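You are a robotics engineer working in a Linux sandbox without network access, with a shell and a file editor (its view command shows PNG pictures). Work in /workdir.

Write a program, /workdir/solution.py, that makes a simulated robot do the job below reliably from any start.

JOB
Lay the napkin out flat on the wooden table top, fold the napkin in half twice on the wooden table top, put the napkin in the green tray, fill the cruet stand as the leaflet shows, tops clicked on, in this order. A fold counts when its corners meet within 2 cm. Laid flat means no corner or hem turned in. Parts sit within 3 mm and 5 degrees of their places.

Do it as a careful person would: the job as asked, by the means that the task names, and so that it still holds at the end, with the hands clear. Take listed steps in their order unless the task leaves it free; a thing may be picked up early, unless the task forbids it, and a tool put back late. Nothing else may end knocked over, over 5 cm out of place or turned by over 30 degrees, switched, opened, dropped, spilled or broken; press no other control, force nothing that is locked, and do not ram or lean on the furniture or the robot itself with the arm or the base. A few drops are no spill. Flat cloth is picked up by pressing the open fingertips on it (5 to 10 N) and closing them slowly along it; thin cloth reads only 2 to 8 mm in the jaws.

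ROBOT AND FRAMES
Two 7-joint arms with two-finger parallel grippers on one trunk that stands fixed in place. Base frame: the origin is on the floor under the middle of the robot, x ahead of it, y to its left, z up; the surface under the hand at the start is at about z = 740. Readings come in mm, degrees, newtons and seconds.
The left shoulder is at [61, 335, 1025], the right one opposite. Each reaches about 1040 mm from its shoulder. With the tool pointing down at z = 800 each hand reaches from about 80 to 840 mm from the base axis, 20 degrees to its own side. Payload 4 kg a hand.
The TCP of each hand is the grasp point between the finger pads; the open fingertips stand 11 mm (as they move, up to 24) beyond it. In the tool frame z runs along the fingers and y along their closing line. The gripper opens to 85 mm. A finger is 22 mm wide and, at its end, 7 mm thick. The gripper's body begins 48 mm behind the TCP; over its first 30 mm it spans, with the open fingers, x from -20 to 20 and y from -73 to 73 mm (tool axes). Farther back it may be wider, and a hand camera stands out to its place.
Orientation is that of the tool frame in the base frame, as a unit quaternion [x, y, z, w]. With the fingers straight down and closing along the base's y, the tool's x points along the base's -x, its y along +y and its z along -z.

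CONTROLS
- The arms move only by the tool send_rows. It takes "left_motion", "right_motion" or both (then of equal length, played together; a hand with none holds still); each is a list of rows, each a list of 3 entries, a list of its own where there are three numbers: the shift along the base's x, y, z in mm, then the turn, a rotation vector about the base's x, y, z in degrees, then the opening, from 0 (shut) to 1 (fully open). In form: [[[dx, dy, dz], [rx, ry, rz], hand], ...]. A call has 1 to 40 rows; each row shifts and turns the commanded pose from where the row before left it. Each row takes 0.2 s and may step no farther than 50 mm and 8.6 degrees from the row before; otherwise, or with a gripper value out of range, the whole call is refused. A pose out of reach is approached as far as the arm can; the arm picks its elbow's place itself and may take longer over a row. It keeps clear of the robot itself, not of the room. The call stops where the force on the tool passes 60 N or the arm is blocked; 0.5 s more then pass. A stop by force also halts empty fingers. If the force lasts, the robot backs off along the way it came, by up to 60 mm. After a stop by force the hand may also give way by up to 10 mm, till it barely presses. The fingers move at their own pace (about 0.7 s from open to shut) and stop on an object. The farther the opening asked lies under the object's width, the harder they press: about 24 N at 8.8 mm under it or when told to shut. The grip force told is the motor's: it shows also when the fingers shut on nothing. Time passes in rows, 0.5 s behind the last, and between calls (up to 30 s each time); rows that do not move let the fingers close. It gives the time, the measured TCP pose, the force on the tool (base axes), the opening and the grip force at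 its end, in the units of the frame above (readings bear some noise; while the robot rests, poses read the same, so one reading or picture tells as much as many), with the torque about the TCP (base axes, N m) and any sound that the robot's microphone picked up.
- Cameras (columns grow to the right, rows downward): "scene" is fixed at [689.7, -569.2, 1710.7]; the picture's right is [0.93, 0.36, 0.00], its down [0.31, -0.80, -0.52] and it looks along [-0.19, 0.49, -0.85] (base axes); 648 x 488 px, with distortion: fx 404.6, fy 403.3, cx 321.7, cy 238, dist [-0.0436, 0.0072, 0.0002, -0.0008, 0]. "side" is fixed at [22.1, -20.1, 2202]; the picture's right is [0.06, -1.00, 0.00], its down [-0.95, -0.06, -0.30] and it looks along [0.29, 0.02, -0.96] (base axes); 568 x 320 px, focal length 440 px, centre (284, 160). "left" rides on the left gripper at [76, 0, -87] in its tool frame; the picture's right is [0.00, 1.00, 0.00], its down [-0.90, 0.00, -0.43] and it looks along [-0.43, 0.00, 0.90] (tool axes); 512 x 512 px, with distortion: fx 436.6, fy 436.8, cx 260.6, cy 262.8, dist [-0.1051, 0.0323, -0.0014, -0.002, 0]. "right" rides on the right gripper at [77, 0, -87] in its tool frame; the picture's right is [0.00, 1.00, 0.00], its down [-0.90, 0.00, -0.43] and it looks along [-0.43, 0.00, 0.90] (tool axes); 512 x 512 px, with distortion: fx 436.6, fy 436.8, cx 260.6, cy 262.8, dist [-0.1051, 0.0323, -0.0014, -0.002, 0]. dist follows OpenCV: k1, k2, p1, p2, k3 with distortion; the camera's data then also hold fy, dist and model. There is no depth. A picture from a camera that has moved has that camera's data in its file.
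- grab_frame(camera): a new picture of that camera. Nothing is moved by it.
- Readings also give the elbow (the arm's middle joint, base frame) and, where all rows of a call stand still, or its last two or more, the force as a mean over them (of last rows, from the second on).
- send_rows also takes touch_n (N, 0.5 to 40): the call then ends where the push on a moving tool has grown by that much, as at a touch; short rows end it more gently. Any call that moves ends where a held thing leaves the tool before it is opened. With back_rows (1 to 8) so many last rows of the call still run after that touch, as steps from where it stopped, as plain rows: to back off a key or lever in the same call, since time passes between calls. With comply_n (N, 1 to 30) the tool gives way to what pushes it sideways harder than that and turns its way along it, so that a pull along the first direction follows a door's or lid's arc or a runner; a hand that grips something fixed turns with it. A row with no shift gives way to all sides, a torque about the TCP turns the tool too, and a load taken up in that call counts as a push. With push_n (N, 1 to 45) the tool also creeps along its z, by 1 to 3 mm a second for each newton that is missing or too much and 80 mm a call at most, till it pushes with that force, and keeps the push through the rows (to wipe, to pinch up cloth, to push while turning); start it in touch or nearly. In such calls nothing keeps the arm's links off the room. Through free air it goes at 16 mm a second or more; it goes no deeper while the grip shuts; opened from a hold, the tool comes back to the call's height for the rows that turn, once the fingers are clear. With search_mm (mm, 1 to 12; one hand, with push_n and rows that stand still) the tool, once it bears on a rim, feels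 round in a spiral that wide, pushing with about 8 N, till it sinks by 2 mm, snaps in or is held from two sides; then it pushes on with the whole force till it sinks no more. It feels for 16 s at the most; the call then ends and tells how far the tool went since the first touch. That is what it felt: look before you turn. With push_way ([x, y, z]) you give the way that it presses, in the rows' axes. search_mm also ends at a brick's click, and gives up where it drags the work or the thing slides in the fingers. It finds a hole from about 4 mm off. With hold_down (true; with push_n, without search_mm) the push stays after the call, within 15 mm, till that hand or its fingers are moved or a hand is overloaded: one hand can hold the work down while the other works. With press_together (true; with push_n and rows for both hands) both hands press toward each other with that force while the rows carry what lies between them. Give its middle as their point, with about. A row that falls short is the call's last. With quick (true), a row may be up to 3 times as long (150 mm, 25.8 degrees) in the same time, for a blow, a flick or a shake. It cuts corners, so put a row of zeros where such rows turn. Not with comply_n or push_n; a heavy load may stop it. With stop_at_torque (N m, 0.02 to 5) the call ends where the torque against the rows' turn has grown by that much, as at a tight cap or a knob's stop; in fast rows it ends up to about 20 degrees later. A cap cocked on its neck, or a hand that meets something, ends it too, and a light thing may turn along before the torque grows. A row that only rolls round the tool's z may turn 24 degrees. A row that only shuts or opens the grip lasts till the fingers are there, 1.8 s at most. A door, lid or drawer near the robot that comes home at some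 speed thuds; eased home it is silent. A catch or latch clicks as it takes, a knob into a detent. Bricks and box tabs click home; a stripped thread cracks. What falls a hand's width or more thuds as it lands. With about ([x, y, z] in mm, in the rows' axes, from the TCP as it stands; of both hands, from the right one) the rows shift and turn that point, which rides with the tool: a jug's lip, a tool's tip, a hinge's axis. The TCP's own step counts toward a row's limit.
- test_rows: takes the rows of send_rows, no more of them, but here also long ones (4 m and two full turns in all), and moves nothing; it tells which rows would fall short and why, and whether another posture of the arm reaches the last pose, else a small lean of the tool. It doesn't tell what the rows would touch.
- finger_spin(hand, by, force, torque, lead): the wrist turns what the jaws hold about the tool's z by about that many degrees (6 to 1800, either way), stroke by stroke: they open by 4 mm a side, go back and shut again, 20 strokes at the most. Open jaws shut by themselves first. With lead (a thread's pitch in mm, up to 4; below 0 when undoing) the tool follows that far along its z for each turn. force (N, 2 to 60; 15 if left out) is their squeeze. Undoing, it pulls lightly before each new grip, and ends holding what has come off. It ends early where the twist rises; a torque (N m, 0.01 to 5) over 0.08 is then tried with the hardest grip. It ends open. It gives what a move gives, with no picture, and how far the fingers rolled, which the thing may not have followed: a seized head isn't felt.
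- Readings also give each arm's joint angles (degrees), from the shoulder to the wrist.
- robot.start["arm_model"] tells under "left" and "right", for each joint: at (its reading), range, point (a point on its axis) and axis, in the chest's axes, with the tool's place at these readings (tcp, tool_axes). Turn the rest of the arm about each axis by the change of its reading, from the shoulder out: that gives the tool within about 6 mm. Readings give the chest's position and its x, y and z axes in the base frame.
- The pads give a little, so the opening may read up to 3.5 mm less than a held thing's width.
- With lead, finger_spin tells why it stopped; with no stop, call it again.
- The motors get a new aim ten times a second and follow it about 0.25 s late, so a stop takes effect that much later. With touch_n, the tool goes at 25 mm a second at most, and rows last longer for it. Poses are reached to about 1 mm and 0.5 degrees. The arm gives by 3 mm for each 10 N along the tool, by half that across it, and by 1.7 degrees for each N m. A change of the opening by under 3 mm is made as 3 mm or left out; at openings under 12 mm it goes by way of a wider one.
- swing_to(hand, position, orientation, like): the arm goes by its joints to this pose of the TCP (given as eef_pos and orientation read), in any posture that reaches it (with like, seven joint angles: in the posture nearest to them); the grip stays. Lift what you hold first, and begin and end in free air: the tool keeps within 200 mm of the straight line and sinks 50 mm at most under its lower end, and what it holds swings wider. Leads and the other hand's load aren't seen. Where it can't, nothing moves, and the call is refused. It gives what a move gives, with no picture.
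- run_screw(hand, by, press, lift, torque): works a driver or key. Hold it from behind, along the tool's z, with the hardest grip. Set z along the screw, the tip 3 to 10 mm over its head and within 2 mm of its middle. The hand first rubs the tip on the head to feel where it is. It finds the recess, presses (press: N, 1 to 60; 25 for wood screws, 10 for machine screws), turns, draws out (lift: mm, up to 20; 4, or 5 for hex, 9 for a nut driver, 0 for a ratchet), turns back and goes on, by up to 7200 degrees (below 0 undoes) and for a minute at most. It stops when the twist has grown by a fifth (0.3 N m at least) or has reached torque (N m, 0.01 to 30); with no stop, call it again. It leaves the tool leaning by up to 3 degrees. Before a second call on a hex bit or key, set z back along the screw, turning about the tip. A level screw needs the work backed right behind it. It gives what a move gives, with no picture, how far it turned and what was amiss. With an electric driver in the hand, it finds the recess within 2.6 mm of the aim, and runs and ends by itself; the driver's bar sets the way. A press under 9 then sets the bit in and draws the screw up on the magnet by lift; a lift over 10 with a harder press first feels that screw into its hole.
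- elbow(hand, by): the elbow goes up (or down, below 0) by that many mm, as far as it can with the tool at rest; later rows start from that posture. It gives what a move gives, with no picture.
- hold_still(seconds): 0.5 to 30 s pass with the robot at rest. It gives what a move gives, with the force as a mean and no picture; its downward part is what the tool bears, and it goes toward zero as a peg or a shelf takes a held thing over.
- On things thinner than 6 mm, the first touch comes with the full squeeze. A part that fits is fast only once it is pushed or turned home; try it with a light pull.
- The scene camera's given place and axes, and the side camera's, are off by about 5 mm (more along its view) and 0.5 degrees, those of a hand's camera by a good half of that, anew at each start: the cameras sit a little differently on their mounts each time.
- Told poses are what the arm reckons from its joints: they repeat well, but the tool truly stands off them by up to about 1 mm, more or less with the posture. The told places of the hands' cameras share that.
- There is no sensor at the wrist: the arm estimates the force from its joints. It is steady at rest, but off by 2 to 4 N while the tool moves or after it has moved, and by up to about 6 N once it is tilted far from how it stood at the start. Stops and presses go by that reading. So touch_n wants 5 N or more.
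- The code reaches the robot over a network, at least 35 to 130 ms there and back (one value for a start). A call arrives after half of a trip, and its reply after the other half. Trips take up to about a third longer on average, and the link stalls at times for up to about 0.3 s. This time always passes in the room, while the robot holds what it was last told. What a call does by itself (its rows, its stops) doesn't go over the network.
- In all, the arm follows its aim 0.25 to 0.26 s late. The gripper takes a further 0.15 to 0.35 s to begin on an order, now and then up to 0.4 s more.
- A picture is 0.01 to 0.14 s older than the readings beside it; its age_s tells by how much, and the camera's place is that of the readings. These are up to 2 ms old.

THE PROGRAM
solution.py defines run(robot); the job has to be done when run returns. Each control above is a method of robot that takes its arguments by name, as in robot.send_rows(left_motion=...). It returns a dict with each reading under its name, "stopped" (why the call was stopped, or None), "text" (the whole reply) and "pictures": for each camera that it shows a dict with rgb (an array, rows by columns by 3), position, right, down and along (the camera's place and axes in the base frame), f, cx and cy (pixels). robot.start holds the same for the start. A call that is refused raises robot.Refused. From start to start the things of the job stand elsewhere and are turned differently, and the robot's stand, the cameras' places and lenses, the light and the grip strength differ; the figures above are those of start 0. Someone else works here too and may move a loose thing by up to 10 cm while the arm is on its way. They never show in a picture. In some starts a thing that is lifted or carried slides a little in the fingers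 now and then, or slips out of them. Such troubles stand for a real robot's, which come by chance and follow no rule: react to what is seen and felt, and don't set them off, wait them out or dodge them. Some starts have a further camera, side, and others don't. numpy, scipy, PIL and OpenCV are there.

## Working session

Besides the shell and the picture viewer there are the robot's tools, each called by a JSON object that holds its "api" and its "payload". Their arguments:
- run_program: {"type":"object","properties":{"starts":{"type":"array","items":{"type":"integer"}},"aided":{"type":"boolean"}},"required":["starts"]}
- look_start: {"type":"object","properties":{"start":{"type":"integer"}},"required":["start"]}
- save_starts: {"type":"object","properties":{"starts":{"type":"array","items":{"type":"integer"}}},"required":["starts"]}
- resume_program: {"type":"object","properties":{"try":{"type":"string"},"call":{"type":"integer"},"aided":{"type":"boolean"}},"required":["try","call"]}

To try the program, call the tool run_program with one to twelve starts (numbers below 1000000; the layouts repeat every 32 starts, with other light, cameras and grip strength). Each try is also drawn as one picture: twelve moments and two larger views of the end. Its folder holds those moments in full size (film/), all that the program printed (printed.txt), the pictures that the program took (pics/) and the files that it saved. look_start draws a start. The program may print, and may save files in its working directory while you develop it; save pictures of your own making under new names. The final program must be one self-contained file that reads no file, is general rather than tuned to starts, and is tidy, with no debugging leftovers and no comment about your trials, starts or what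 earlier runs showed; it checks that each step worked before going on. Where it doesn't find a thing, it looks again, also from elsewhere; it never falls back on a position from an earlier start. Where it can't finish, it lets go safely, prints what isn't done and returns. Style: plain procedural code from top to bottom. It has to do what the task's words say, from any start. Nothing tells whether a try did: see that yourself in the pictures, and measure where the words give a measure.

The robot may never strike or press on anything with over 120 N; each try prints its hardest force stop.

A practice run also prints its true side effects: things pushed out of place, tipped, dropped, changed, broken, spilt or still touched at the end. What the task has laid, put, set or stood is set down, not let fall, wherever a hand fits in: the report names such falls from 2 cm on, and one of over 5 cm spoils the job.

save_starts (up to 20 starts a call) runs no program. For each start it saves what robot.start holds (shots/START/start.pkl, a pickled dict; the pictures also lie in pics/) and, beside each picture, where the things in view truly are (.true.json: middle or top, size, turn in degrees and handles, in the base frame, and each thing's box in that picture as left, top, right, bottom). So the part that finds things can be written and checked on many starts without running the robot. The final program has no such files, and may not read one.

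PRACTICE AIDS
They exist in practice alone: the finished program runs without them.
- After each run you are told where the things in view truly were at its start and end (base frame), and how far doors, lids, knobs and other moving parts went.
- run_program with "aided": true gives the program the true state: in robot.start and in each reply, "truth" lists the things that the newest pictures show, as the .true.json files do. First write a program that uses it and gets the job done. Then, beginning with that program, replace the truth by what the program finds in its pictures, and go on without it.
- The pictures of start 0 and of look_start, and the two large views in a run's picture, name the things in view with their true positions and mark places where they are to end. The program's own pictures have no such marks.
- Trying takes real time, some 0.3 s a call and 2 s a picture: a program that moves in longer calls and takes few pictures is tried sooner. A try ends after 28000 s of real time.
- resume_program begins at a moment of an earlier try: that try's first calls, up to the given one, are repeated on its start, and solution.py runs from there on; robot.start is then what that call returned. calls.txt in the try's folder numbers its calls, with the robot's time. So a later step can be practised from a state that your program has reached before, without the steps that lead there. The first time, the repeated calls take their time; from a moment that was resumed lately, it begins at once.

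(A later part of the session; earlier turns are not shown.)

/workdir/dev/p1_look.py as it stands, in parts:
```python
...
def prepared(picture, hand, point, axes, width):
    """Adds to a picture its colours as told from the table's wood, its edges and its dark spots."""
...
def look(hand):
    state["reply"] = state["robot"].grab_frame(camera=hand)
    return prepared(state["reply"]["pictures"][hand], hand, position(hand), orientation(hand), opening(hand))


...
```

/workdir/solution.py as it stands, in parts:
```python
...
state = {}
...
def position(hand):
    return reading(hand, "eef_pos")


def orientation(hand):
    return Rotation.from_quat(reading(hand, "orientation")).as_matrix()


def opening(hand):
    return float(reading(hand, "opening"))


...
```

```bash
cd /workdir; cat dev/p4_survey.py dev/p5_parts.py
```

```text
# ---------------------------------------------------------------- keeping track of things

# The least score at which a thing counts as seen.
SURE = {"cruet": 0.4, "shaker": 0.42, "top": 0.62, "pourer": 0.5, "stand": 0.16}
# Places over the table, from the board's middle, from which the right camera looks for things.
VIEWPOINTS = [(40, -220), (40, 120), (-90, -60), (190, -120), (-90, -330), (20, 330), (190, -380)]
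REST = {"left": np.array([330.0, 400.0, 1080.0]), "right": np.array([400.0, -450.0, 1080.0])}


def rest(hand):
    state["grip"][hand] = FULL_OPENING
    travel(hand, REST[hand], tool_axes(0.0))


def view_from(hand, xy, height=1230.0):
    state["grip"][hand] = FULL_OPENING
    travel(hand, *eased(hand, *looking_down(at_height(xy, height))))
    return look(hand)


def look_closely(point, yaw, ignore=(), load=None):
    """A picture of a point from the nearest that has room, with the camera on the side `yaw` if it can be."""
    poses = []
    for swing in sorted(range(-180, 180, 30), key=abs):
        for away in (170, 230):
            axes = tool_axes(yaw + swing)
            for _ in range(3):
                axes = eased("right", point - axes @ [-40, 0, away], axes)[1]
            pose = point - axes @ [-40, 0, away], axes
            if comfortable("right", *pose):
                poses.append((min(hand_room([pose], state["grip"]["right"], ignore, load), 20), pose))
    if not poses:
        raise Unfinished("a thing lies out of the right hand's reach")
    if travel("right", *max(poses, key=lambda entry: entry[0])[1], ignore=ignore, load=load) and load is not None:
        raise Lost
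    return look("right")


def sightings(pictures, name):
    """The places where the pictures show a loose part of this name's kind, the surest first."""
    places = [middle_of(name)[:2]] if name in state else []
    places += [place for picture in pictures for place in likely_places(picture, name)]
    avoid = [(state["stand"]["foot"], STAND[0] / 2)] if "stand" in state else []
    found = []
    for part in find_part(pictures, name, places, avoid):
        part["middle"] = part["foot"] + part["axis"] * MIDDLE[KINDS[name]]
        if part["score"] > SURE[KINDS[name]] and all(distance(part["middle"], other["middle"]) > 16 for other in found):
            found.append(part)
    return found


def twin_of(name):
    return next((other for other in KINDS if other != name and KINDS[other] == KINDS[name] and name.split()[1] == other.split()[1]
                 and KINDS[name] in ("top", "pourer")), None)


def note_parts(pictures):
    """Notes where the pictures show the parts that are still loose."""
    loose = [name for name in KINDS if name not in state["placed"]]
    for name in loose:
        twins = [other for other in loose if other in (name, twin_of(name))]
        if name == twins[0]:
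            found = sightings(pictures, name)
            for other in twins:
                state.pop(other, None)
            state.update(zip(twins, found))


def note_stand(stand):
    """Keeps the count of the wells as the stand is seen anew."""
    if "stand" in state:
        stand["yaw"] = state["stand"]["yaw"] + wrap(stand["yaw"] - state["stand"]["yaw"], 90)
    state["stand"] = stand
    for name in state["placed"]:
        state[name] = {"foot": seat_of(name), "axis": UP}


def survey(wanted=(), pictures=()):
    """Looks over the table, and on from other places as long as a wanted thing is missing."""
    pictures = list(pictures)
    for count, offset in enumerate(VIEWPOINTS, 1):
        pictures.append(view_from("right", state["board"]["foot"][:2] + offset))
        if count >= 2:
            stand = search_stand(pictures)
            if stand["score"] > SURE["stand"]:
                note_stand(stand)
            note_parts(pictures)
            if all(name in state for name in wanted):
                return pictures
    raise Unfinished("not found: " + ", ".join(name for name in wanted if name not in state))


def first_look():
    """Finds the board, the tray and the leaflet from high above, then all the loose things."""
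    follow(path_to({"left": (np.array([450.0, 200.0, 1200.0]), tool_axes(bearing("left", [450, 200]))),
                    "right": (np.array([450.0, -450.0, 1200.0]), tool_axes(bearing("right", [450, -450])))}))
    pictures = []
    for x, left, right in ((530, 130, -500), (480, 230, -380), (580, 60, -600)):
        follow(path_to({"left": looking_down(np.array([x, left, 1400.0])), "right": looking_down(np.array([x, right, 1400.0]))}))
        pictures += [look(hand) for hand in HANDS]
        state["board"] = find_patch(pictures, "grey", BOARD, TABLE + BOARD[2], np.array([500, -375]), 200, (-4, 0, 4))
        near = state["board"]["foot"][:2] + [-80, 610]
        state["tray"] = find_patch(pictures, "tray", TRAY, TABLE + TRAY[2] - 2, near, 150, range(-30, 31, 5))
        state["leaflet"] = find_leaflet(pictures)
        if all(state[name]["score"] > 0.45 for name in ("board", "tray", "leaflet")):
            break
    else:
        raise Unfinished("the board, the tray or the leaflet was not found")
    rest("left")
    return survey(["stand"], pictures)


def locate(name, yaw):
    """Fixes the place of a loose part from close by; searches for it if it is no longer where it was."""
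    state["grip"]["right"] = FULL_OPENING
    for _ in range(5):
        if name not in state:
            survey([name])
        expected, twin = middle_of(name), twin_of(name)
        found = sightings([look_closely(expected, yaw)], name)
        if twin in state and len(found) == 1 and distance(found[0]["middle"], middle_of(twin)) < 12 < distance(found[0]["middle"], expected):
            found = []
        if not found:
            del state[name]
            continue
        found.sort(key=lambda part: distance(part["middle"], expected))
        state[name] = found[0]
        if len(found) > 1 and twin and twin not in state["placed"]:
            state[twin] = found[1]
        if distance(found[0]["middle"], expected) < 35:
            return
    raise Unfinished(f"the {name} was not found")


def locate_stand(yaw, ignore=(), load=None):
    """Fixes the stand's place from close by; with a load in the hand it only notes a clear change."""
    for _ in range(4):
        expected = state["stand"]
        pictures = [look_closely(expected["foot"] + UP * (STAND[2] + 40 * bool(state["placed"])), yaw, ignore, load)]
        stand = find_stand(pictures, grid_about(expected["foot"], 8, 4, expected["yaw"] + np.arange(-4, 5, 4)))
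        wider = find_stand(pictures, grid_about(expected["foot"], 112, 7, range(0, 90, 9))) if stand["score"] < 0.22 else stand
        if wider["score"] > max(stand["score"] + 0.05, SURE["stand"]):
            note_stand(wider)
        elif stand["score"] > SURE["stand"] or load is not None:
            if load is None:
                note_stand(stand)
            return
        else:
            survey()
            yaw += 60
    raise Unfinished("the stand was not found")


# ---------------------------------------------------------------- handling the parts

# The leaflet, seen from above: oil, cheese, chili and vinegar stand anticlockwise in the wells.
WELLS = {"oil cruet": 0, "cheese shaker": 1, "chili shaker": 2, "vinegar cruet": 3}
CAPS = {"first pourer": "oil cruet", "second pourer": "vinegar cruet", "first top": "cheese shaker", "second top": "chili shaker"}
# Where the fingers cross a part's axis, how far their tips pass it, and how deep the part goes into its place.
GRIP = {"cruet": (56.0, 10.0), "shaker": (46.0, 10.0), "pourer": (8.0, 5.0), "top": (8.0, 5.5)}
SINKS = {"cruet": 21.0, "shaker": 21.0, "pourer": 10.0, "top": 10.0}


def seat_of(name):
    """Where the foot of a part belongs."""
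    if name in CAPS:
        return seat_of(CAPS[name]) + UP * (height_of(CAPS[name]) - SINKS[KINDS[name]])
    stand = state["stand"]
    well = stand["foot"][:2] + direction(stand["yaw"] + 45 + 90 * WELLS[name]) * WELL_SPACING / np.sqrt(2)
    return at_height(well, stand["foot"][2] + STAND[2] - SINKS[KINDS[name]])


def tilt_of(axis):
    return np.degrees(np.arccos(np.clip(axis[2], -1, 1)))


def ways_to_take(axis, to_set_upright):
    """Orientations of the hand that close squarely on a part, with how awkward each is."""
    toward, tilt = heading(axis), tilt_of(axis)
    if tilt < 45:
        tipped = turn(unit(np.cross(UP, axis)) * tilt)
        return [(abs(pitch) / 2, tipped @ tool_axes(yaw, direction(yaw) * pitch))
                for yaw in range(0, 360, 15) for pitch in (0, 10, -10, 20, -20, 30, -30)]
    if to_set_upright:
        return [(0, tool_axes(toward + 180, -direction(toward) * (tilt - 30)))] * bool(tilt < 98)
    return [(abs(pitch) / 6 + abs(roll) / 2, turn(axis * roll) @ tool_axes(yaw, direction(yaw) * pitch))
            for yaw in (toward, toward + 180) for pitch in (0, 15, -15, 30, -30) for roll in (0, 8, -8, 16, -16)]


def plan_grasp(name, part, to_set_upright):
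    """The pose and opening that take a part with the most room about, or None."""
    along, past = GRIP[KINDS[name]]
    width = 2 * radius_of(name)
    plans = []
    for awkward, axes in ways_to_take(part["axis"], to_set_upright):
        point = part["foot"] + part["axis"] * along + axes[:, 2] * (past - fingertip_reach(width))
        if not comfortable("right", point, axes):
            continue
        swing = abs(wrap(yaw_and_lean(axes)[0] - bearing("right", point)))
        for spare in (22, 11):
            lift = max(2.0 - min(floor_room(point, axes, width), floor_room(point, axes, width + spare)), 0)
            poses = [eased("right", point + UP * (lift + up), axes) for up in (0, 20, 50, 100)]
            room = hand_room(poses, width + spare, [name])
            if room > (4 if to_set_upright and tilt_of(part["axis"]) > 45 else -3) and lift < 9:
                plans.append((awkward + swing / 40 + 1.5 * lift - min(room, 10) - spare / 4, poses[0], width + spare))
    return min(plans, key=lambda plan: plan[0])[1:] if plans else None


def take(name, pose, width):
    """Closes the hand on a part and lifts it a little. Returns how the part sits in the hand."""
    point, axes = pose
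    part = state[name]
    top = max(part["foot"][2], (part["foot"] + part["axis"] * height_of(name))[2]) + radius_of(name) * np.hypot(*part["axis"][:2])
    state["grip"]["right"] = width
    travel("right", *eased("right", at_height(point, max(top + 36, point[2] + 25)), axes))
    if move("right", point + UP * 14, axes, speed=10) or move("right", point, axes, speed=5, touch_n=9):
        if position("right")[2] > point[2] + 3:
            raise Lost
    set_grip(["right"], [0])
    if abs(opening("right") - 2 * radius_of(name) + 1) > 3.5:
        raise Lost
    point, axes = position("right"), orientation("right")
    foot, axis = (part["foot"] - point) @ axes, unit(part["axis"] @ axes * [1, 0, 1])
    held = {"name": name, "foot": foot * [1, 0, 1], "axis": axis}
    held["load"] = np.array([(*(held["foot"] + axis * along), radius) for radius, low, high in SHAPES[KINDS[name]]
                             for along in np.linspace(low + min(radius, high - low) / 2, high - 3, 4)])
    carry_on(shift(["right"], UP * 18, 8))
    return held


def carry_on(stopped):
    """Ends the carrying of a thing that is no longer in the hand, or has run into something."""
    if stopped or opening("right") < 15:
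        raise Lost


def pose_to_put(held, foot, yaw, lying=False):
    """The hand's pose that has the held part's foot at a point, upright or lying."""
    pitch = np.degrees(np.arctan2(held["axis"][0], -held["axis"][2]))
    axes = tool_axes(yaw, direction(yaw) * (pitch - lying * np.copysign(90, pitch)))
    return foot - axes @ held["foot"], axes


def plan_put(held, foot, ignore=()):
    """The yaw with the most room to stand the held part at a point."""
    plans = []
    for yaw in range(0, 360, 15):
        point, axes = pose_to_put(held, foot, yaw)
        poses = [(point + UP * up, axes) for up in (0, 30, 70)]
        if all(comfortable("right", *pose) for pose in poses):
            room = hand_room(poses, 2 * radius_of(held["name"]) + 12, [held["name"], *ignore])
            plans.append((abs(wrap(yaw - bearing("right", point))) / 40 - min(room, 12), yaw))
    return next((yaw for _, yaw in sorted(plans)[:6] if in_reach(path_to({"right": pose_to_put(held, foot + UP * 60, yaw)}))), None)


def let_go(held):
    set_grip(["right"], [2 * radius_of(held["name"]) + 12])
    move("right", *eased("right", position("right") + UP * 55, orientation("right")), speed=20)


def put_down(held, point, axes):
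    name = held["name"]
    carry_on(travel("right", point + UP * 18, axes, 35, [name], held["load"]))
    move("right", point - UP * 7, speed=4, touch_n=6)
    point, axes = position("right"), orientation("right")
    state[name] = {"foot": point + axes @ held["foot"], "axis": axes @ held["axis"]}
    let_go(held)


def set_aside(held, clear_of_work=None):
    """Puts the held part down as it was taken, upright or lying, in a free place."""
    name = held["name"]
    lying = tilt_of(state[name]["axis"]) > 45
    yaw = yaw_and_lean(orientation("right"))[0]
    radius = height_of(name) / 2 + 8 if lying else radius_of(name)
    for spot in free_spots(middle_of(name), radius, [name], clear_of_work and clear_of_work + radius)[:400:4]:
        axis = pose_to_put(held, spot, yaw, lying)[1] @ held["axis"]
        pose = pose_to_put(held, spot + lying * (UP * radius_of(name) - axis * height_of(name) / 2), yaw, lying)
        if comfortable("right", *pose) and hand_room([pose], 2 * radius_of(name) + 12, [name]) > 5:
            return put_down(held, *pose)
    raise Unfinished(f"there is no free place for the {name}")


def lay_ready(held):
    """Lays the held part where, and the way round that, the hand can take it to set it upright."""
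    name = held["name"]
    options = [(spot, toward) for spot in free_spots(state["board"]["foot"] + [-20, 230, 0], height_of(name) / 2 + 8, [name])[:600:20]
               for toward in sorted(range(-180, 180, 20), key=lambda toward: abs(toward + 80))]
    for spot, toward in options:
        axis = at_height(direction(toward), 0)
        part = {"foot": spot + UP * radius_of(name) - axis * height_of(name) / 2, "axis": axis}
        pose = pose_to_put(held, part["foot"], toward + 180 * (held["axis"][0] < 0), lying=True)
        plan = plan_grasp(name, part, True) if comfortable("right", *pose) else None
        if plan and hand_room([plan[0]], plan[1], [name]) > 12 and in_reach(route([{"right": pose}, {"right": plan[0]}])):
            return put_down(held, *pose)
    raise Unfinished(f"there is no room to set the {name} upright")


def pick_up(name, to_set_upright):
    """Takes a loose part; one that lies badly for being set upright is first laid ready."""
    for _ in range(4):
        if name not in state:
            survey([name])
        plan = plan_grasp(name, state[name], False)
        locate(name, yaw_and_lean(plan[0][1])[0] if plan else bearing("right", middle_of(name)))
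        plan = plan_grasp(name, state[name], to_set_upright)
        if plan and in_reach(route([{"right": eased("right", plan[0][0] + UP * 60, plan[0][1])}, {"right": plan[0]}])):
            return take(name, *plan)
        plan = plan_grasp(name, state[name], False)
        if not plan or tilt_of(state[name]["axis"]) < 45:
            break
        lay_ready(take(name, *plan))
    raise Unfinished(f"the hand cannot get at the {name}")


def foot_height(held):
    return (position("right") + orientation("right") @ held["foot"])[2]


def fit_in(held):
    """Lowers the held part into its well or onto its bottle; it lets go only when the part is in."""
    name = held["name"]
    sinks, under = SINKS[KINDS[name]], [CAPS[name]] if name in CAPS else []
    for attempt in range(4):
        yaw = plan_put(held, seat_of(name), under)
        if yaw is None:
            break
        locate_stand(yaw, [name], held["load"])
        seat = seat_of(name) + at_height(direction(120 * attempt) * 2.5 * (attempt > 0), 0)
        carry_on(travel("right", *pose_to_put(held, seat + UP * (sinks + 28), yaw), 30, [name], held["load"]))
        carry_on(move("right", *pose_to_put(held, seat + UP * (sinks + 8), yaw), speed=10))
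        move("right", *pose_to_put(held, seat - UP * 5, yaw), speed=4, touch_n=7)
        if foot_height(held) > seat[2] + 0.25 * sinks and opening("right") > 15:
            set_grip(["right"], [0] * 5, push_n=10, search_mm=5, push_way=[0, 0, -1])
        carry_on(None)
        if -4 < foot_height(held) - seat[2] < 0.35 * sinks:
            return let_go(held)
        carry_on(shift(["right"], UP * 40, 10))
    state[name]["axis"] = UP
    set_aside(held)
    raise Lost


def press_home(name):
    """Presses a pourer or top with the fingertips until it clicks."""
    seat = seat_of(name)
    point = seat + UP * (SHAPES[KINDS[name]][0][2] + fingertip_reach(14))
    options = [(yaw, eased("right", point, tool_axes(yaw))[1]) for yaw in bearing("right", seat) + np.arange(-90, 91, 15)]
    axes = max(options, key=lambda option: hand_room([(point, option[1])], 14, [name, CAPS[name]]))[1]
    state["grip"]["right"] = 14.0
    travel("right", point + UP * 40, axes)
    move("right", point + UP * 8, speed=10)
    move("right", point - UP * 5, speed=4, touch_n=6)
    clicked = False
    for force in (32, 44):
        if not clicked and abs(position("right")[2] - point[2]) < 16:
            set_grip(["right"], [14] * 8, push_n=force)
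            clicked = heard("snap")
    shift(["right"], UP * 50, 20)
    return clicked


def recover():
    """After a miss or a slip: opens the hand, lifts it and looks over the table anew."""
    set_grip(["right"], [min(max(opening("right") + 12, 50), FULL_OPENING)])
    move("right", *eased("right", position("right") + UP * 60, orientation("right")), speed=15)
    state["reply"] = state["robot"].hold_still(seconds=1.5)
    survey()


def persist(step, *arguments):
    for _ in range(5):
        try:
            return step(*arguments)
        except Lost:
            recover()
    raise Unfinished(f"{step.__name__.replace('_', ' ')} failed again and again")


def mount(name):
    fit_in(pick_up(name, True))
    state["placed"].append(name)
    state[name] = {"foot": seat_of(name), "axis": UP}
    if name in CAPS and not press_home(name):
        state["placed"].remove(name)
        raise Lost
    locate_stand(yaw_and_lean(orientation("right"))[0])


def in_work_area(name):
    part = state[name]
    ends = np.array([part["foot"], part["foot"] + part["axis"] * height_of(name)])
    return outside_work_area(ends[:, :2]).min() < radius_of(name) + (45 if ends[:, 2].max() > TABLE + 60 else 12)


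def park_part(name):
    if name in state and in_work_area(name):
        set_aside(pick_up(name, False), 50)


def stand_is_parked():
    stand = state["stand"]
    corners = stand["foot"][:2] + direction(stand["yaw"] + 45 + np.arange(4) * 90).T * STAND[0] / np.sqrt(2)
    level = board_distance(stand["foot"][:2]) < -25 or board_distance(corners).min() > 2 and board_distance(stand["foot"][:2]) > 68
    return level and outside_work_area(corners).min() > 5


def park_stand():
    """Takes the stand by two opposite wells and sets it level, clear of the work area."""
    for _ in range(3):
        point = state["stand"]["foot"] + UP * 31
        poses = [eased("right", point, tool_axes(state["stand"]["yaw"] + 45 + 90 * quarter)) for quarter in range(4)]
        poses = [pose for pose in poses if comfortable("right", *pose)]
        axes = max(poses, key=lambda pose: min(hand_room([pose], FULL_OPENING, ["stand"]), 12)
                   - abs(wrap(yaw_and_lean(pose[1])[0] - bearing("right", point))) / 40)[1]
        state["grip"]["right"] = FULL_OPENING
        locate_stand(yaw_and_lean(axes)[0])
        if stand_is_parked():
            return
        stand = state["stand"]
        yaw = stand["yaw"] + 45 + 90 * round((yaw_and_lean(axes)[0] - stand["yaw"] - 45) / 90)
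        point, axes = eased("right", stand["foot"] + UP * 31, tool_axes(yaw))
        point = at_height(point - 20 * axes[:, 2], point[2])
        travel("right", point + UP * 35, axes)
        move("right", point + UP * 12, speed=10)
        move("right", point, speed=5, touch_n=8)
        if position("right")[2] > point[2] + 4:
            raise Lost
        set_grip(["right"], [0])
        if abs(opening("right") - 50.5) > 4:
            raise Lost
        hold = position("right")[2] - stand["foot"][2]
        load = np.array([(x, y, hold - 16, 15) for x in range(-80, 81, 16) for y in range(-80, 81, 16) if abs(x) + abs(y) <= 80], float)
        spot = free_spots(stand["foot"], 94, ["stand"], 105)[0]
        carry_on(shift(["right"], UP * 16, 8))
        carry_on(travel("right", spot + UP * (hold + 16), axes, 20, ["stand"], load))
        shift(["right"], -UP * 25, 4, touch_n=6)
        stand["foot"] = spot
        set_grip(["right"], [62])
        shift(["right"], UP * 50, 20)
    raise Unfinished("the stand could not be set aside")


def clear_work_area():
    for name in KINDS:
        persist(park_part, name)
    persist(park_stand)


def fill_stand():
    """The leaflet's order: cruets, shakers, pourers, tops."""
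    survey()
    persist(park_stand)
    for name in KINDS:
        persist(mount, name)
```

```bash
cd /workdir; cat dev/xlib.py dev/x4.py dev/build.sh dev/v.py dev/lg.py dev/mont.py
```

```text
import time, json, traceback
LOG=open('log.txt','w')
np.set_printoptions(suppress=True,linewidth=170,precision=1)
def log(*a):
    print(*a,file=LOG,flush=True)
X={'n':0,'calls':0,'truth':{},'tag':''}
class Spy:
    def __init__(s,robot): s.r=robot; s.start=robot.start; s.Refused=robot.Refused
    def __getattr__(s,name):
        def call(**k):
            r=getattr(s.r,name)(**k); X['calls']+=1
            if name=='grab_frame':
                X['n']+=1; h=k['camera']; p=r['pictures'][h]; f=f"x{X['n']:03d}_{X['tag']}"; X['file']=f
                cv2.imwrite(f+'.png',p['rgb'][:,:,::-1]); d={a:(v.tolist() if hasattr(v,'tolist') else v) for a,v in p.items() if a!='rgb'}
                if h in HANDS: d.update(hand=h,tcp=list(map(float,r[h+'_eef_pos'])),axes=Rotation.from_quat(r[h+'_orientation']).as_matrix().tolist(),opening=r[h+'_opening'])
                d['truth']=X['last']=r.get('truth') or []; json.dump(d,open(f+'.json','w'))
            elif name=='send_rows':
                hs=[h for h in HANDS if h+'_motion' in k]; o={a:v for a,v in k.items() if 'motion' not in a}
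                extra=[l for l in r['text'].split('\n') if l.startswith(('heard','the right tool','the left tool')) or 'short' in l]
                if o or r['stopped'] or extra or X.get('all') or (len(k[hs[0]+'_motion'])==1 and not any(k[hs[0]+'_motion'][0][0])):
                    log(f"    c{X['calls']} t{r['clock']:.0f}",*(f"{h[0]}{np.array(r[h+'_eef_pos'])} F{np.array(r[h+'_contact_force']).round()} o{r[h+'_opening']}" for h in hs),o or '',(r['stopped'] or '').split(':',1)[-1][:46],[e[:110] for e in extra] or '')
            elif name=='test_rows' and 'fall short' in r['text']: log('    test:',r['text'][:200].replace('\n',' '))
            return r
        return call
def true_of(name):
    return [t for t in X.get('last',[]) if t['name']=={'pourer':'pourer','top':'shaker top'}.get(KINDS.get(name),{'stand':'cruet stand'}.get(name,name))]
def short(a):
    if isinstance(a,dict): return a.get('name','{}')
    if isinstance(a,(float,np.floating)): return f'{a:.0f}'
    return a if isinstance(a,(str,int,bool)) else ''
def trace(name,after=None):
    f=globals()[name]
    def g(*a,**k):
        old=X['tag']; X['tag']=(name+'-'+str(short(a[0]) if a else '')).replace(' ','-').strip('-')
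        if not after: log(f"{name} {' '.join(str(short(x)) for x in a)} c{X['calls']} t{state['reply']['clock']:.0f}")
        try: r=f(*a,**k)
        except Lost: log('  LOST in',name); raise
        finally: X['tag']=old
        if after: after(r,*a)
        return r
    g.__name__=name; globals()[name]=g
def a_locate(r,name,yaw):
    s=state[name]; c=s['foot']+s['axis']*height_of(name)/2; T=true_of(name); t=min(T,key=lambda t:distance(t['centre'],c)) if T else None
    log('  locate',name,X['file'][:4],c.round(),f"tilt {tilt_of(s['axis']):.0f} to {heading(s['axis']):.0f} s{s['score']:.2f}",*(('err',c-t['centre'],'tilt',t['tilt']) if t else ()))
def a_stand(r,yaw,*a):
    s=state['stand']; T=true_of('stand')
    log('  stand',X['file'][:4],s['foot'].round(),f"s{s['score']:.2f}",*(('err',s['foot']+13*UP-T[0]['centre'],round(wrap(s['yaw']-T[0]['yaw'],90),1)) if T else ()))
    if not a and state['placed']:
        n=state['placed'][-1]; c=seat_of(n)+UP*height_of(n)/2; T=true_of(n)
        if T: t=min(T,key=lambda t:distance(t['centre'],c)); log('  PLACED',n,'true-seat',t['centre']-c,'tilt',t['tilt'])
def a_take(r,name,pose,width): log('  took',name,'foot',r['foot'],'pitch',round(np.degrees(np.arctan2(r['axis'][0],-r['axis'][2]))),'w',width)
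def xinit(robot):
    state.update(robot=Spy(robot),reply=robot.start,cameras={},placed=[],grip={h:(85.0 if robot.start[h+'_opening']>80 else 0.0 if robot.start[h+'_opening']<9 else robot.start[h+'_opening']) for h in HANDS})
    for n in('survey','set_aside','lay_ready','recover','mount','park_stand','fit_in','press_home','first_look'): trace(n)
    trace('locate',a_locate); trace('locate_stand',a_stand); trace('take',a_take); X['t0']=time.time()
def guarded(f,*a):
    try: f(*a); log('DONE',f.__name__,f"t{state['reply']['clock']:.0f} real {time.time()-X['t0']:.0f}"); return True
    except Unfinished as e: log('UNFINISHED',f.__name__,e)
    except Exception: log('CRASH',traceback.format_exc()[-900:])
def dump():
    rest('right')
    for k in range(3):
        p=view_from('left',state['board']['foot'][:2]+[0,300]); L,P=plan_view([p],'checks',state['board']['foot']+[0,280,0],250,752,3)
        m=(L>0.5)&on_table(P)&(box_distance(local(state['tray'],P)[...,:2],TRAY[:2]/2)>20); D=ndimage.distance_transform_edt(m)*3
        if D.max()<30: break
        c=P.reshape(-1,3)[np.argmax(np.minimum(D,50)+0.05*P[...,1])]; state['grip']['left']=50
        travel('left',at_height(c,815),tool_axes(0)); move('left',at_height(c,765),speed=6,touch_n=6); set_grip(['left'],[50]*3,push_n=8); set_grip(['left'],[40,30,20,10,0],push_n=7)
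        t=state['tray']['foot']; follow(route([{'left':(at_height(c+[0,40,0],1000),tool_axes(0))},{'left':(at_height(t+[0,40,0],1000),tool_axes(0))},{'left':(at_height(t+[0,40,0],810),tool_axes(0))}])); set_grip(['left'],[60]); shift(['left'],UP*120)
    rest('left')
def parts():
    first_look()
    for name in KINDS: persist(park_part,name)
    dump(); persist(park_stand); survey()
    for name in KINDS: guarded(persist,mount,name)
def run(robot):
    xinit(robot); guarded(parts); guarded(rest,'right')
#!/bin/bash
# build.sh [experiment]: assembles solution.py
cd /workdir
if [ -n "$1" ]; then cat dev/p[0-8]*.py dev/xlib.py dev/$1.py > solution.py; else cat dev/p[0-9]*.py > solution.py; fi
python3 -m py_compile solution.py && wc -l solution.py
import glob,json,numpy as np,cv2,sys,time
src=''.join(open(f).read() for f in sorted(glob.glob('/workdir/dev/p[0-8]*.py')))
exec(src,globals())
RUNS=sorted({p.split('/')[-1] for p in glob.glob('/workdir/runs/020_*')},key=lambda r:int(r.split('start')[1]))
def raw(f):
    c=json.load(open(f[:-4]+'.json')); c['rgb']=cv2.imread(f)[:,:,::-1].copy(); return c
def pic(f,hand=None):
    c=raw(f); tr=c.pop('truth',None); hand=hand or c.get('hand') or ('left' if 'overL' in f or 'tray' in f else 'right')
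    p=prepared(c,hand,np.array(c['tcp']),np.array(c['axes']),c['opening']); p['truth']=tr or []; p['file']=f; return p
def files(run,tag=''): return sorted(glob.glob(f'/workdir/runs/{run}/x*{tag}*.png'))
def begin(run):
    state.clear(); state['cameras']={}
    return [pic(f) for f in files(run,'over')]
def thing(p,name): return [t for t in p['truth'] if t['name']==name]
def crop(p,centre,half=40,scale=4,marks=(),gain=1.0):
    u,v=project(p,centre); h=int(half); M=np.array([[scale,0,-(u-h)*scale],[0,scale,-(v-h)*scale]],float)
    im=cv2.warpAffine(np.clip(p['rgb'][:,:,::-1]*gain,0,255).astype(np.uint8),M,(2*h*scale,2*h*scale),flags=cv2.INTER_CUBIC)
    for pts,col in marks:
        for q in project(p,np.asarray(pts,float).reshape(-1,3)): cv2.circle(im,tuple(np.round(M@[*q,1]).astype(int).tolist()),1,col,-1)
    return im
from mont import mont
from truth import truth
np.set_printoptions(suppress=True,linewidth=170,precision=1)
def tr0(run,name): return [t for t in truth(int(run.split('start')[1])) if t['name']==name]
def fixtures(P):
    b=state['board']=find_patch(P,'grey',BOARD,748,np.array([500,-375]),160,[-4,0,4])
    state['tray']=find_patch(P,'tray',TRAY,760,b['foot'][:2]+[-80,610],120,range(-20,21,5)); state['leaflet']=find_leaflet(P)
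import sys,re
for f in sys.argv[1:]:
    print('==',f); prev=''
    for l in open(f):
        l=l.rstrip()
        if l.startswith('  r t='): prev=re.sub(r'st=.*','',l[4:]).replace('F=',''); continue
        l=re.sub(r"right joints allow[^\]]*\]",'',l); l=re.sub(r'; the commanded.*','',l).replace('stopped in row','row').replace('(right hand)','').replace('the force on the tool changed by as much as was asked','touch')
        if re.match(r'\s+(stand down|down|grip|over|stand grip)',l) or l.startswith(('pick','[(','stand by')): continue
        print(l.strip()[:170],prev if l.startswith(' ') else '')
import sys, cv2, numpy as np
def mont(files, cols, scale=1.0, out='view/m.png', labels=None):
    ims=[]
    for i,f in enumerate(files):
        im=cv2.imread(f) if isinstance(f,str) else f.copy()
        if im is None: im=np.zeros((100,100,3),np.uint8)
        if scale!=1: im=cv2.resize(im,None,fx=scale,fy=scale,interpolation=cv2.INTER_AREA if scale<1 else cv2.INTER_CUBIC)
        lab=labels[i] if labels else (f[-32:] if isinstance(f,str) else str(i))
        cv2.putText(im,str(lab),(3,14),0,0.45,(0,255,255),1)
        ims.append(im)
    h=max(i.shape[0] for i in ims); w=max(i.shape[1] for i in ims)
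    rows=(len(ims)+cols-1)//cols
    M=np.zeros((rows*h,cols*w,3),np.uint8)
    for i,im in enumerate(ims):
        M[(i//cols)*h:(i//cols)*h+im.shape[0],(i%cols)*w:(i%cols)*w+im.shape[1]]=im
    cv2.imwrite(out,M)
if __name__=='__main__':
    mont(sys.argv[4:],int(sys.argv[2]),float(sys.argv[3]),sys.argv[1])
```

```bash
cd /workdir; python3 - <<'E'
import re
p='dev/p1_look.py'; s=open(p).read()
s=s.replace('''    state["reply"] = state["robot"].grab_frame(camera=hand)
    return prepared(state["reply"]["pictures"][hand], hand, position(hand), orientation(hand), opening(hand))''','''    picture = state["robot"].grab_frame(camera=hand)["pictures"][hand]
    return prepared(picture, hand, position(hand), orientation(hand), opening(hand))''')
open(p,'w').write(s)
p='dev/xlib.py'; s=open(p).read()
s=s.replace("tcp=list(map(float,r[h+'_eef_pos'])),axes=Rotation.from_quat(r[h+'_orientation']).as_matrix().tolist(),opening=r[h+'_opening']","tcp=position(h).tolist(),axes=orientation(h).tolist(),opening=opening(h)")
open(p,'w').write(s)
E
grep -n "truth" runs/020_start*/solution.py | head -8; dev/build.sh x4; cat dev/x3.py | head -30
```

```text
runs/020_start0/solution.py:349:    return [t for t in (r or state['reply']).get('truth') or [] if t['name']==name]
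runs/020_start0/solution.py:354:    cv2.imwrite(name+'.png',p['rgb'][:,:,::-1]); json.dump({k:(v.tolist() if hasattr(v,'tolist') else v) for k,v in p.items() if k!='rgb'}|{'truth':r.get('truth')},open(name+'.json','w'))
runs/020_start0/solution.py:360:def absorb(truth):
runs/020_start0/solution.py:361:    for t in truth or []:
runs/020_start0/solution.py:377:    cv2.imwrite(name+'.png',p['rgb'][:,:,::-1]); json.dump({k:(v.tolist() if hasattr(v,'tolist') else v) for k,v in p.items() if k!='rgb'}|{'truth':r.get('truth'),'tcp':position(hand).tolist(),'axes':orientation(hand).tolist(),'opening':opening(hand)},open(name+'.json','w'))
runs/020_start0/solution.py:378:    absorb(r.get('truth')); return r.get('truth')
runs/020_start0/solution.py:426:    xinit(robot); absorb(robot.start['truth']); t0=time.time(); rng=np.random.default_rng(int(robot.start['left_eef_pos'][0]*10))
runs/020_start1/solution.py:349:    return [t for t in (r or state['reply']).get('truth') or [] if t['name']==name]
1272 solution.py
TN={'cruet stand':'stand','white serving board':'board','green tray':'tray','cruet leaflet':'leaflet'}
def absorb(truth):
    for t in truth or []:
        n=t['name']
        if 'centre' not in t: continue
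        c=np.array(t['centre'])
        if n=='cruet leaflet':
            yaw=t['yaw']+90; state['leaflet']={'foot':at_height(c[:2]-direction(yaw)*96,740),'yaw':yaw}
        elif n in TN: state[TN[n]]={'foot':c-UP*t['size'][2]/2,'yaw':t['yaw']+90}
        elif n in KINDS or n in('pourer','shaker top'):
            if n not in KINDS:
                names=[k for k in KINDS if KINDS[k]==n.split()[-1]]
                d=[distance(state[k]['foot'],c) if k in state else 25 for k in names]
                n=names[int(np.argmin(d))]
            state[n]={'foot':c-UP*(t['size'][2]/2 if t['tilt']<45 else 20),'axis':UP,'tilt':t['tilt'],'c':c}
def see(hand,tag):
    r=state['robot'].grab_frame(camera=hand); state['n']=state.get('n',0)+1
    p=r['pictures'][hand]; name=f"x{state['n']:02d}_{tag.replace(' ','-')}"
    cv2.imwrite(name+'.png',p['rgb'][:,:,::-1]); json.dump({k:(v.tolist() if hasattr(v,'tolist') else v) for k,v in p.items() if k!='rgb'}|{'truth':r.get('truth'),'tcp':position(hand).tolist(),'axes':orientation(hand).tolist(),'opening':opening(hand)},open(name+'.json','w'))
    absorb(r.get('truth')); return r.get('truth')
H='right'
def say(tag): 
    r=state['reply']; rd(H); t=r['text']; extra=[l for l in t.split('\n') if not l.startswith(('left_','right_','clock','chest'))]
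    log('   ',tag,' | '.join(extra)[:330])
def best_yaw(point,width,ignore,yaws=None):
    out=[]
    for yaw in (np.arange(-180,180,15.) if yaws is None else yaws):
        lean=lean_to_reach(H,point+UP*60); A=tool_axes(yaw,lean)
        if not comfortable(H,point,A) or np.linalg.norm(lean)>0: continue
        out.append((min(hand_room([(point+UP*k,A) for k in(0,30,60)],width,ignore),14)-abs(wrap(yaw-bearing(H,point)))/40,yaw))
```

{"api": "run_program", "payload": {"starts": [34], "aided": true}}

```text
start 34: the program ran to its end; ended at 827 s after 447 calls; force stops 0; side effects: none; picture: runs/022_start34/film.png
truly, at the start (base frame, mm): napkin middle [413.0, -124.0, 754.0], its own corners [[389.0, -79.0, 741.0], [450.0, -66.0, 788.0], [554.0, -162.0, 741.0], [339.0, -196.0, 741.0]], 35% lying open; wooden table top top [585.0, -285.0, 740.0], turned -90.0 degrees; napkin tray top [332.0, 219.0, 745.0], turned -90.0 degrees; cruet stand middle [308.0, -381.0, 761.0], turned 27.0 degrees; oil cruet middle [474.0, -260.0, 794.0], turned 125.0 degrees; vinegar cruet middle [566.0, -471.0, 802.0], turned -141.0 degrees; cheese shaker middle [482.0, -365.0, 784.0], turned 81.0 degrees; chili shaker middle [475.0, -497.0, 784.0], turned 147.0 degrees; pourer middle [262.0, -571.0, 753.0], turned -100.0 degrees; pourer middle [379.0, -608.0, 753.0], turned 142.0 degrees; shaker top middle [454.0, -619.0, 748.0], turned 133.0 degrees; shaker top middle [585.0, -614.0, 748.0], turned -24.0 degrees; white serving board middle [425.0, -425.0, 744.0], turned -90.0 degrees; cruet leaflet middle [756.0, -264.0, 873.0], turned -93.0 degrees
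truly, at the end (base frame, mm): napkin middle [328.0, 242.0, 757.0], its own corners [[304.0, 312.0, 746.0], [335.0, 133.0, 746.0], [377.0, 104.0, 778.0], [295.0, 229.0, 748.0]], 26% lying open; wooden table top top [585.0, -285.0, 740.0], turned -90.0 degrees; napkin tray top [332.0, 219.0, 745.0], turned -90.0 degrees; cruet stand middle [314.0, -722.0, 753.0], turned 27.0 degrees; oil cruet middle [329.0, -678.0, 799.0], turned 79.0 degrees; vinegar cruet middle [360.0, -738.0, 799.0], turned 174.0 degrees; cheese shaker middle [269.0, -707.0, 781.0], turned 125.0 degrees; chili shaker middle [298.0, -769.0, 781.0], turned 56.0 degrees; pourer middle [262.0, -570.0, 753.0], turned -99.0 degrees; pourer middle [371.0, -618.0, 753.0], turned -128.0 degrees; shaker top middle [269.0, -707.0, 815.0], turned 175.0 degrees; shaker top middle [583.0, -614.0, 748.0], turned -87.0 degrees; white serving board middle [425.0, -425.0, 744.0], turned -90.0 degrees; green tray middle [332.0, 219.0, 751.0], turned -90.0 degrees
```

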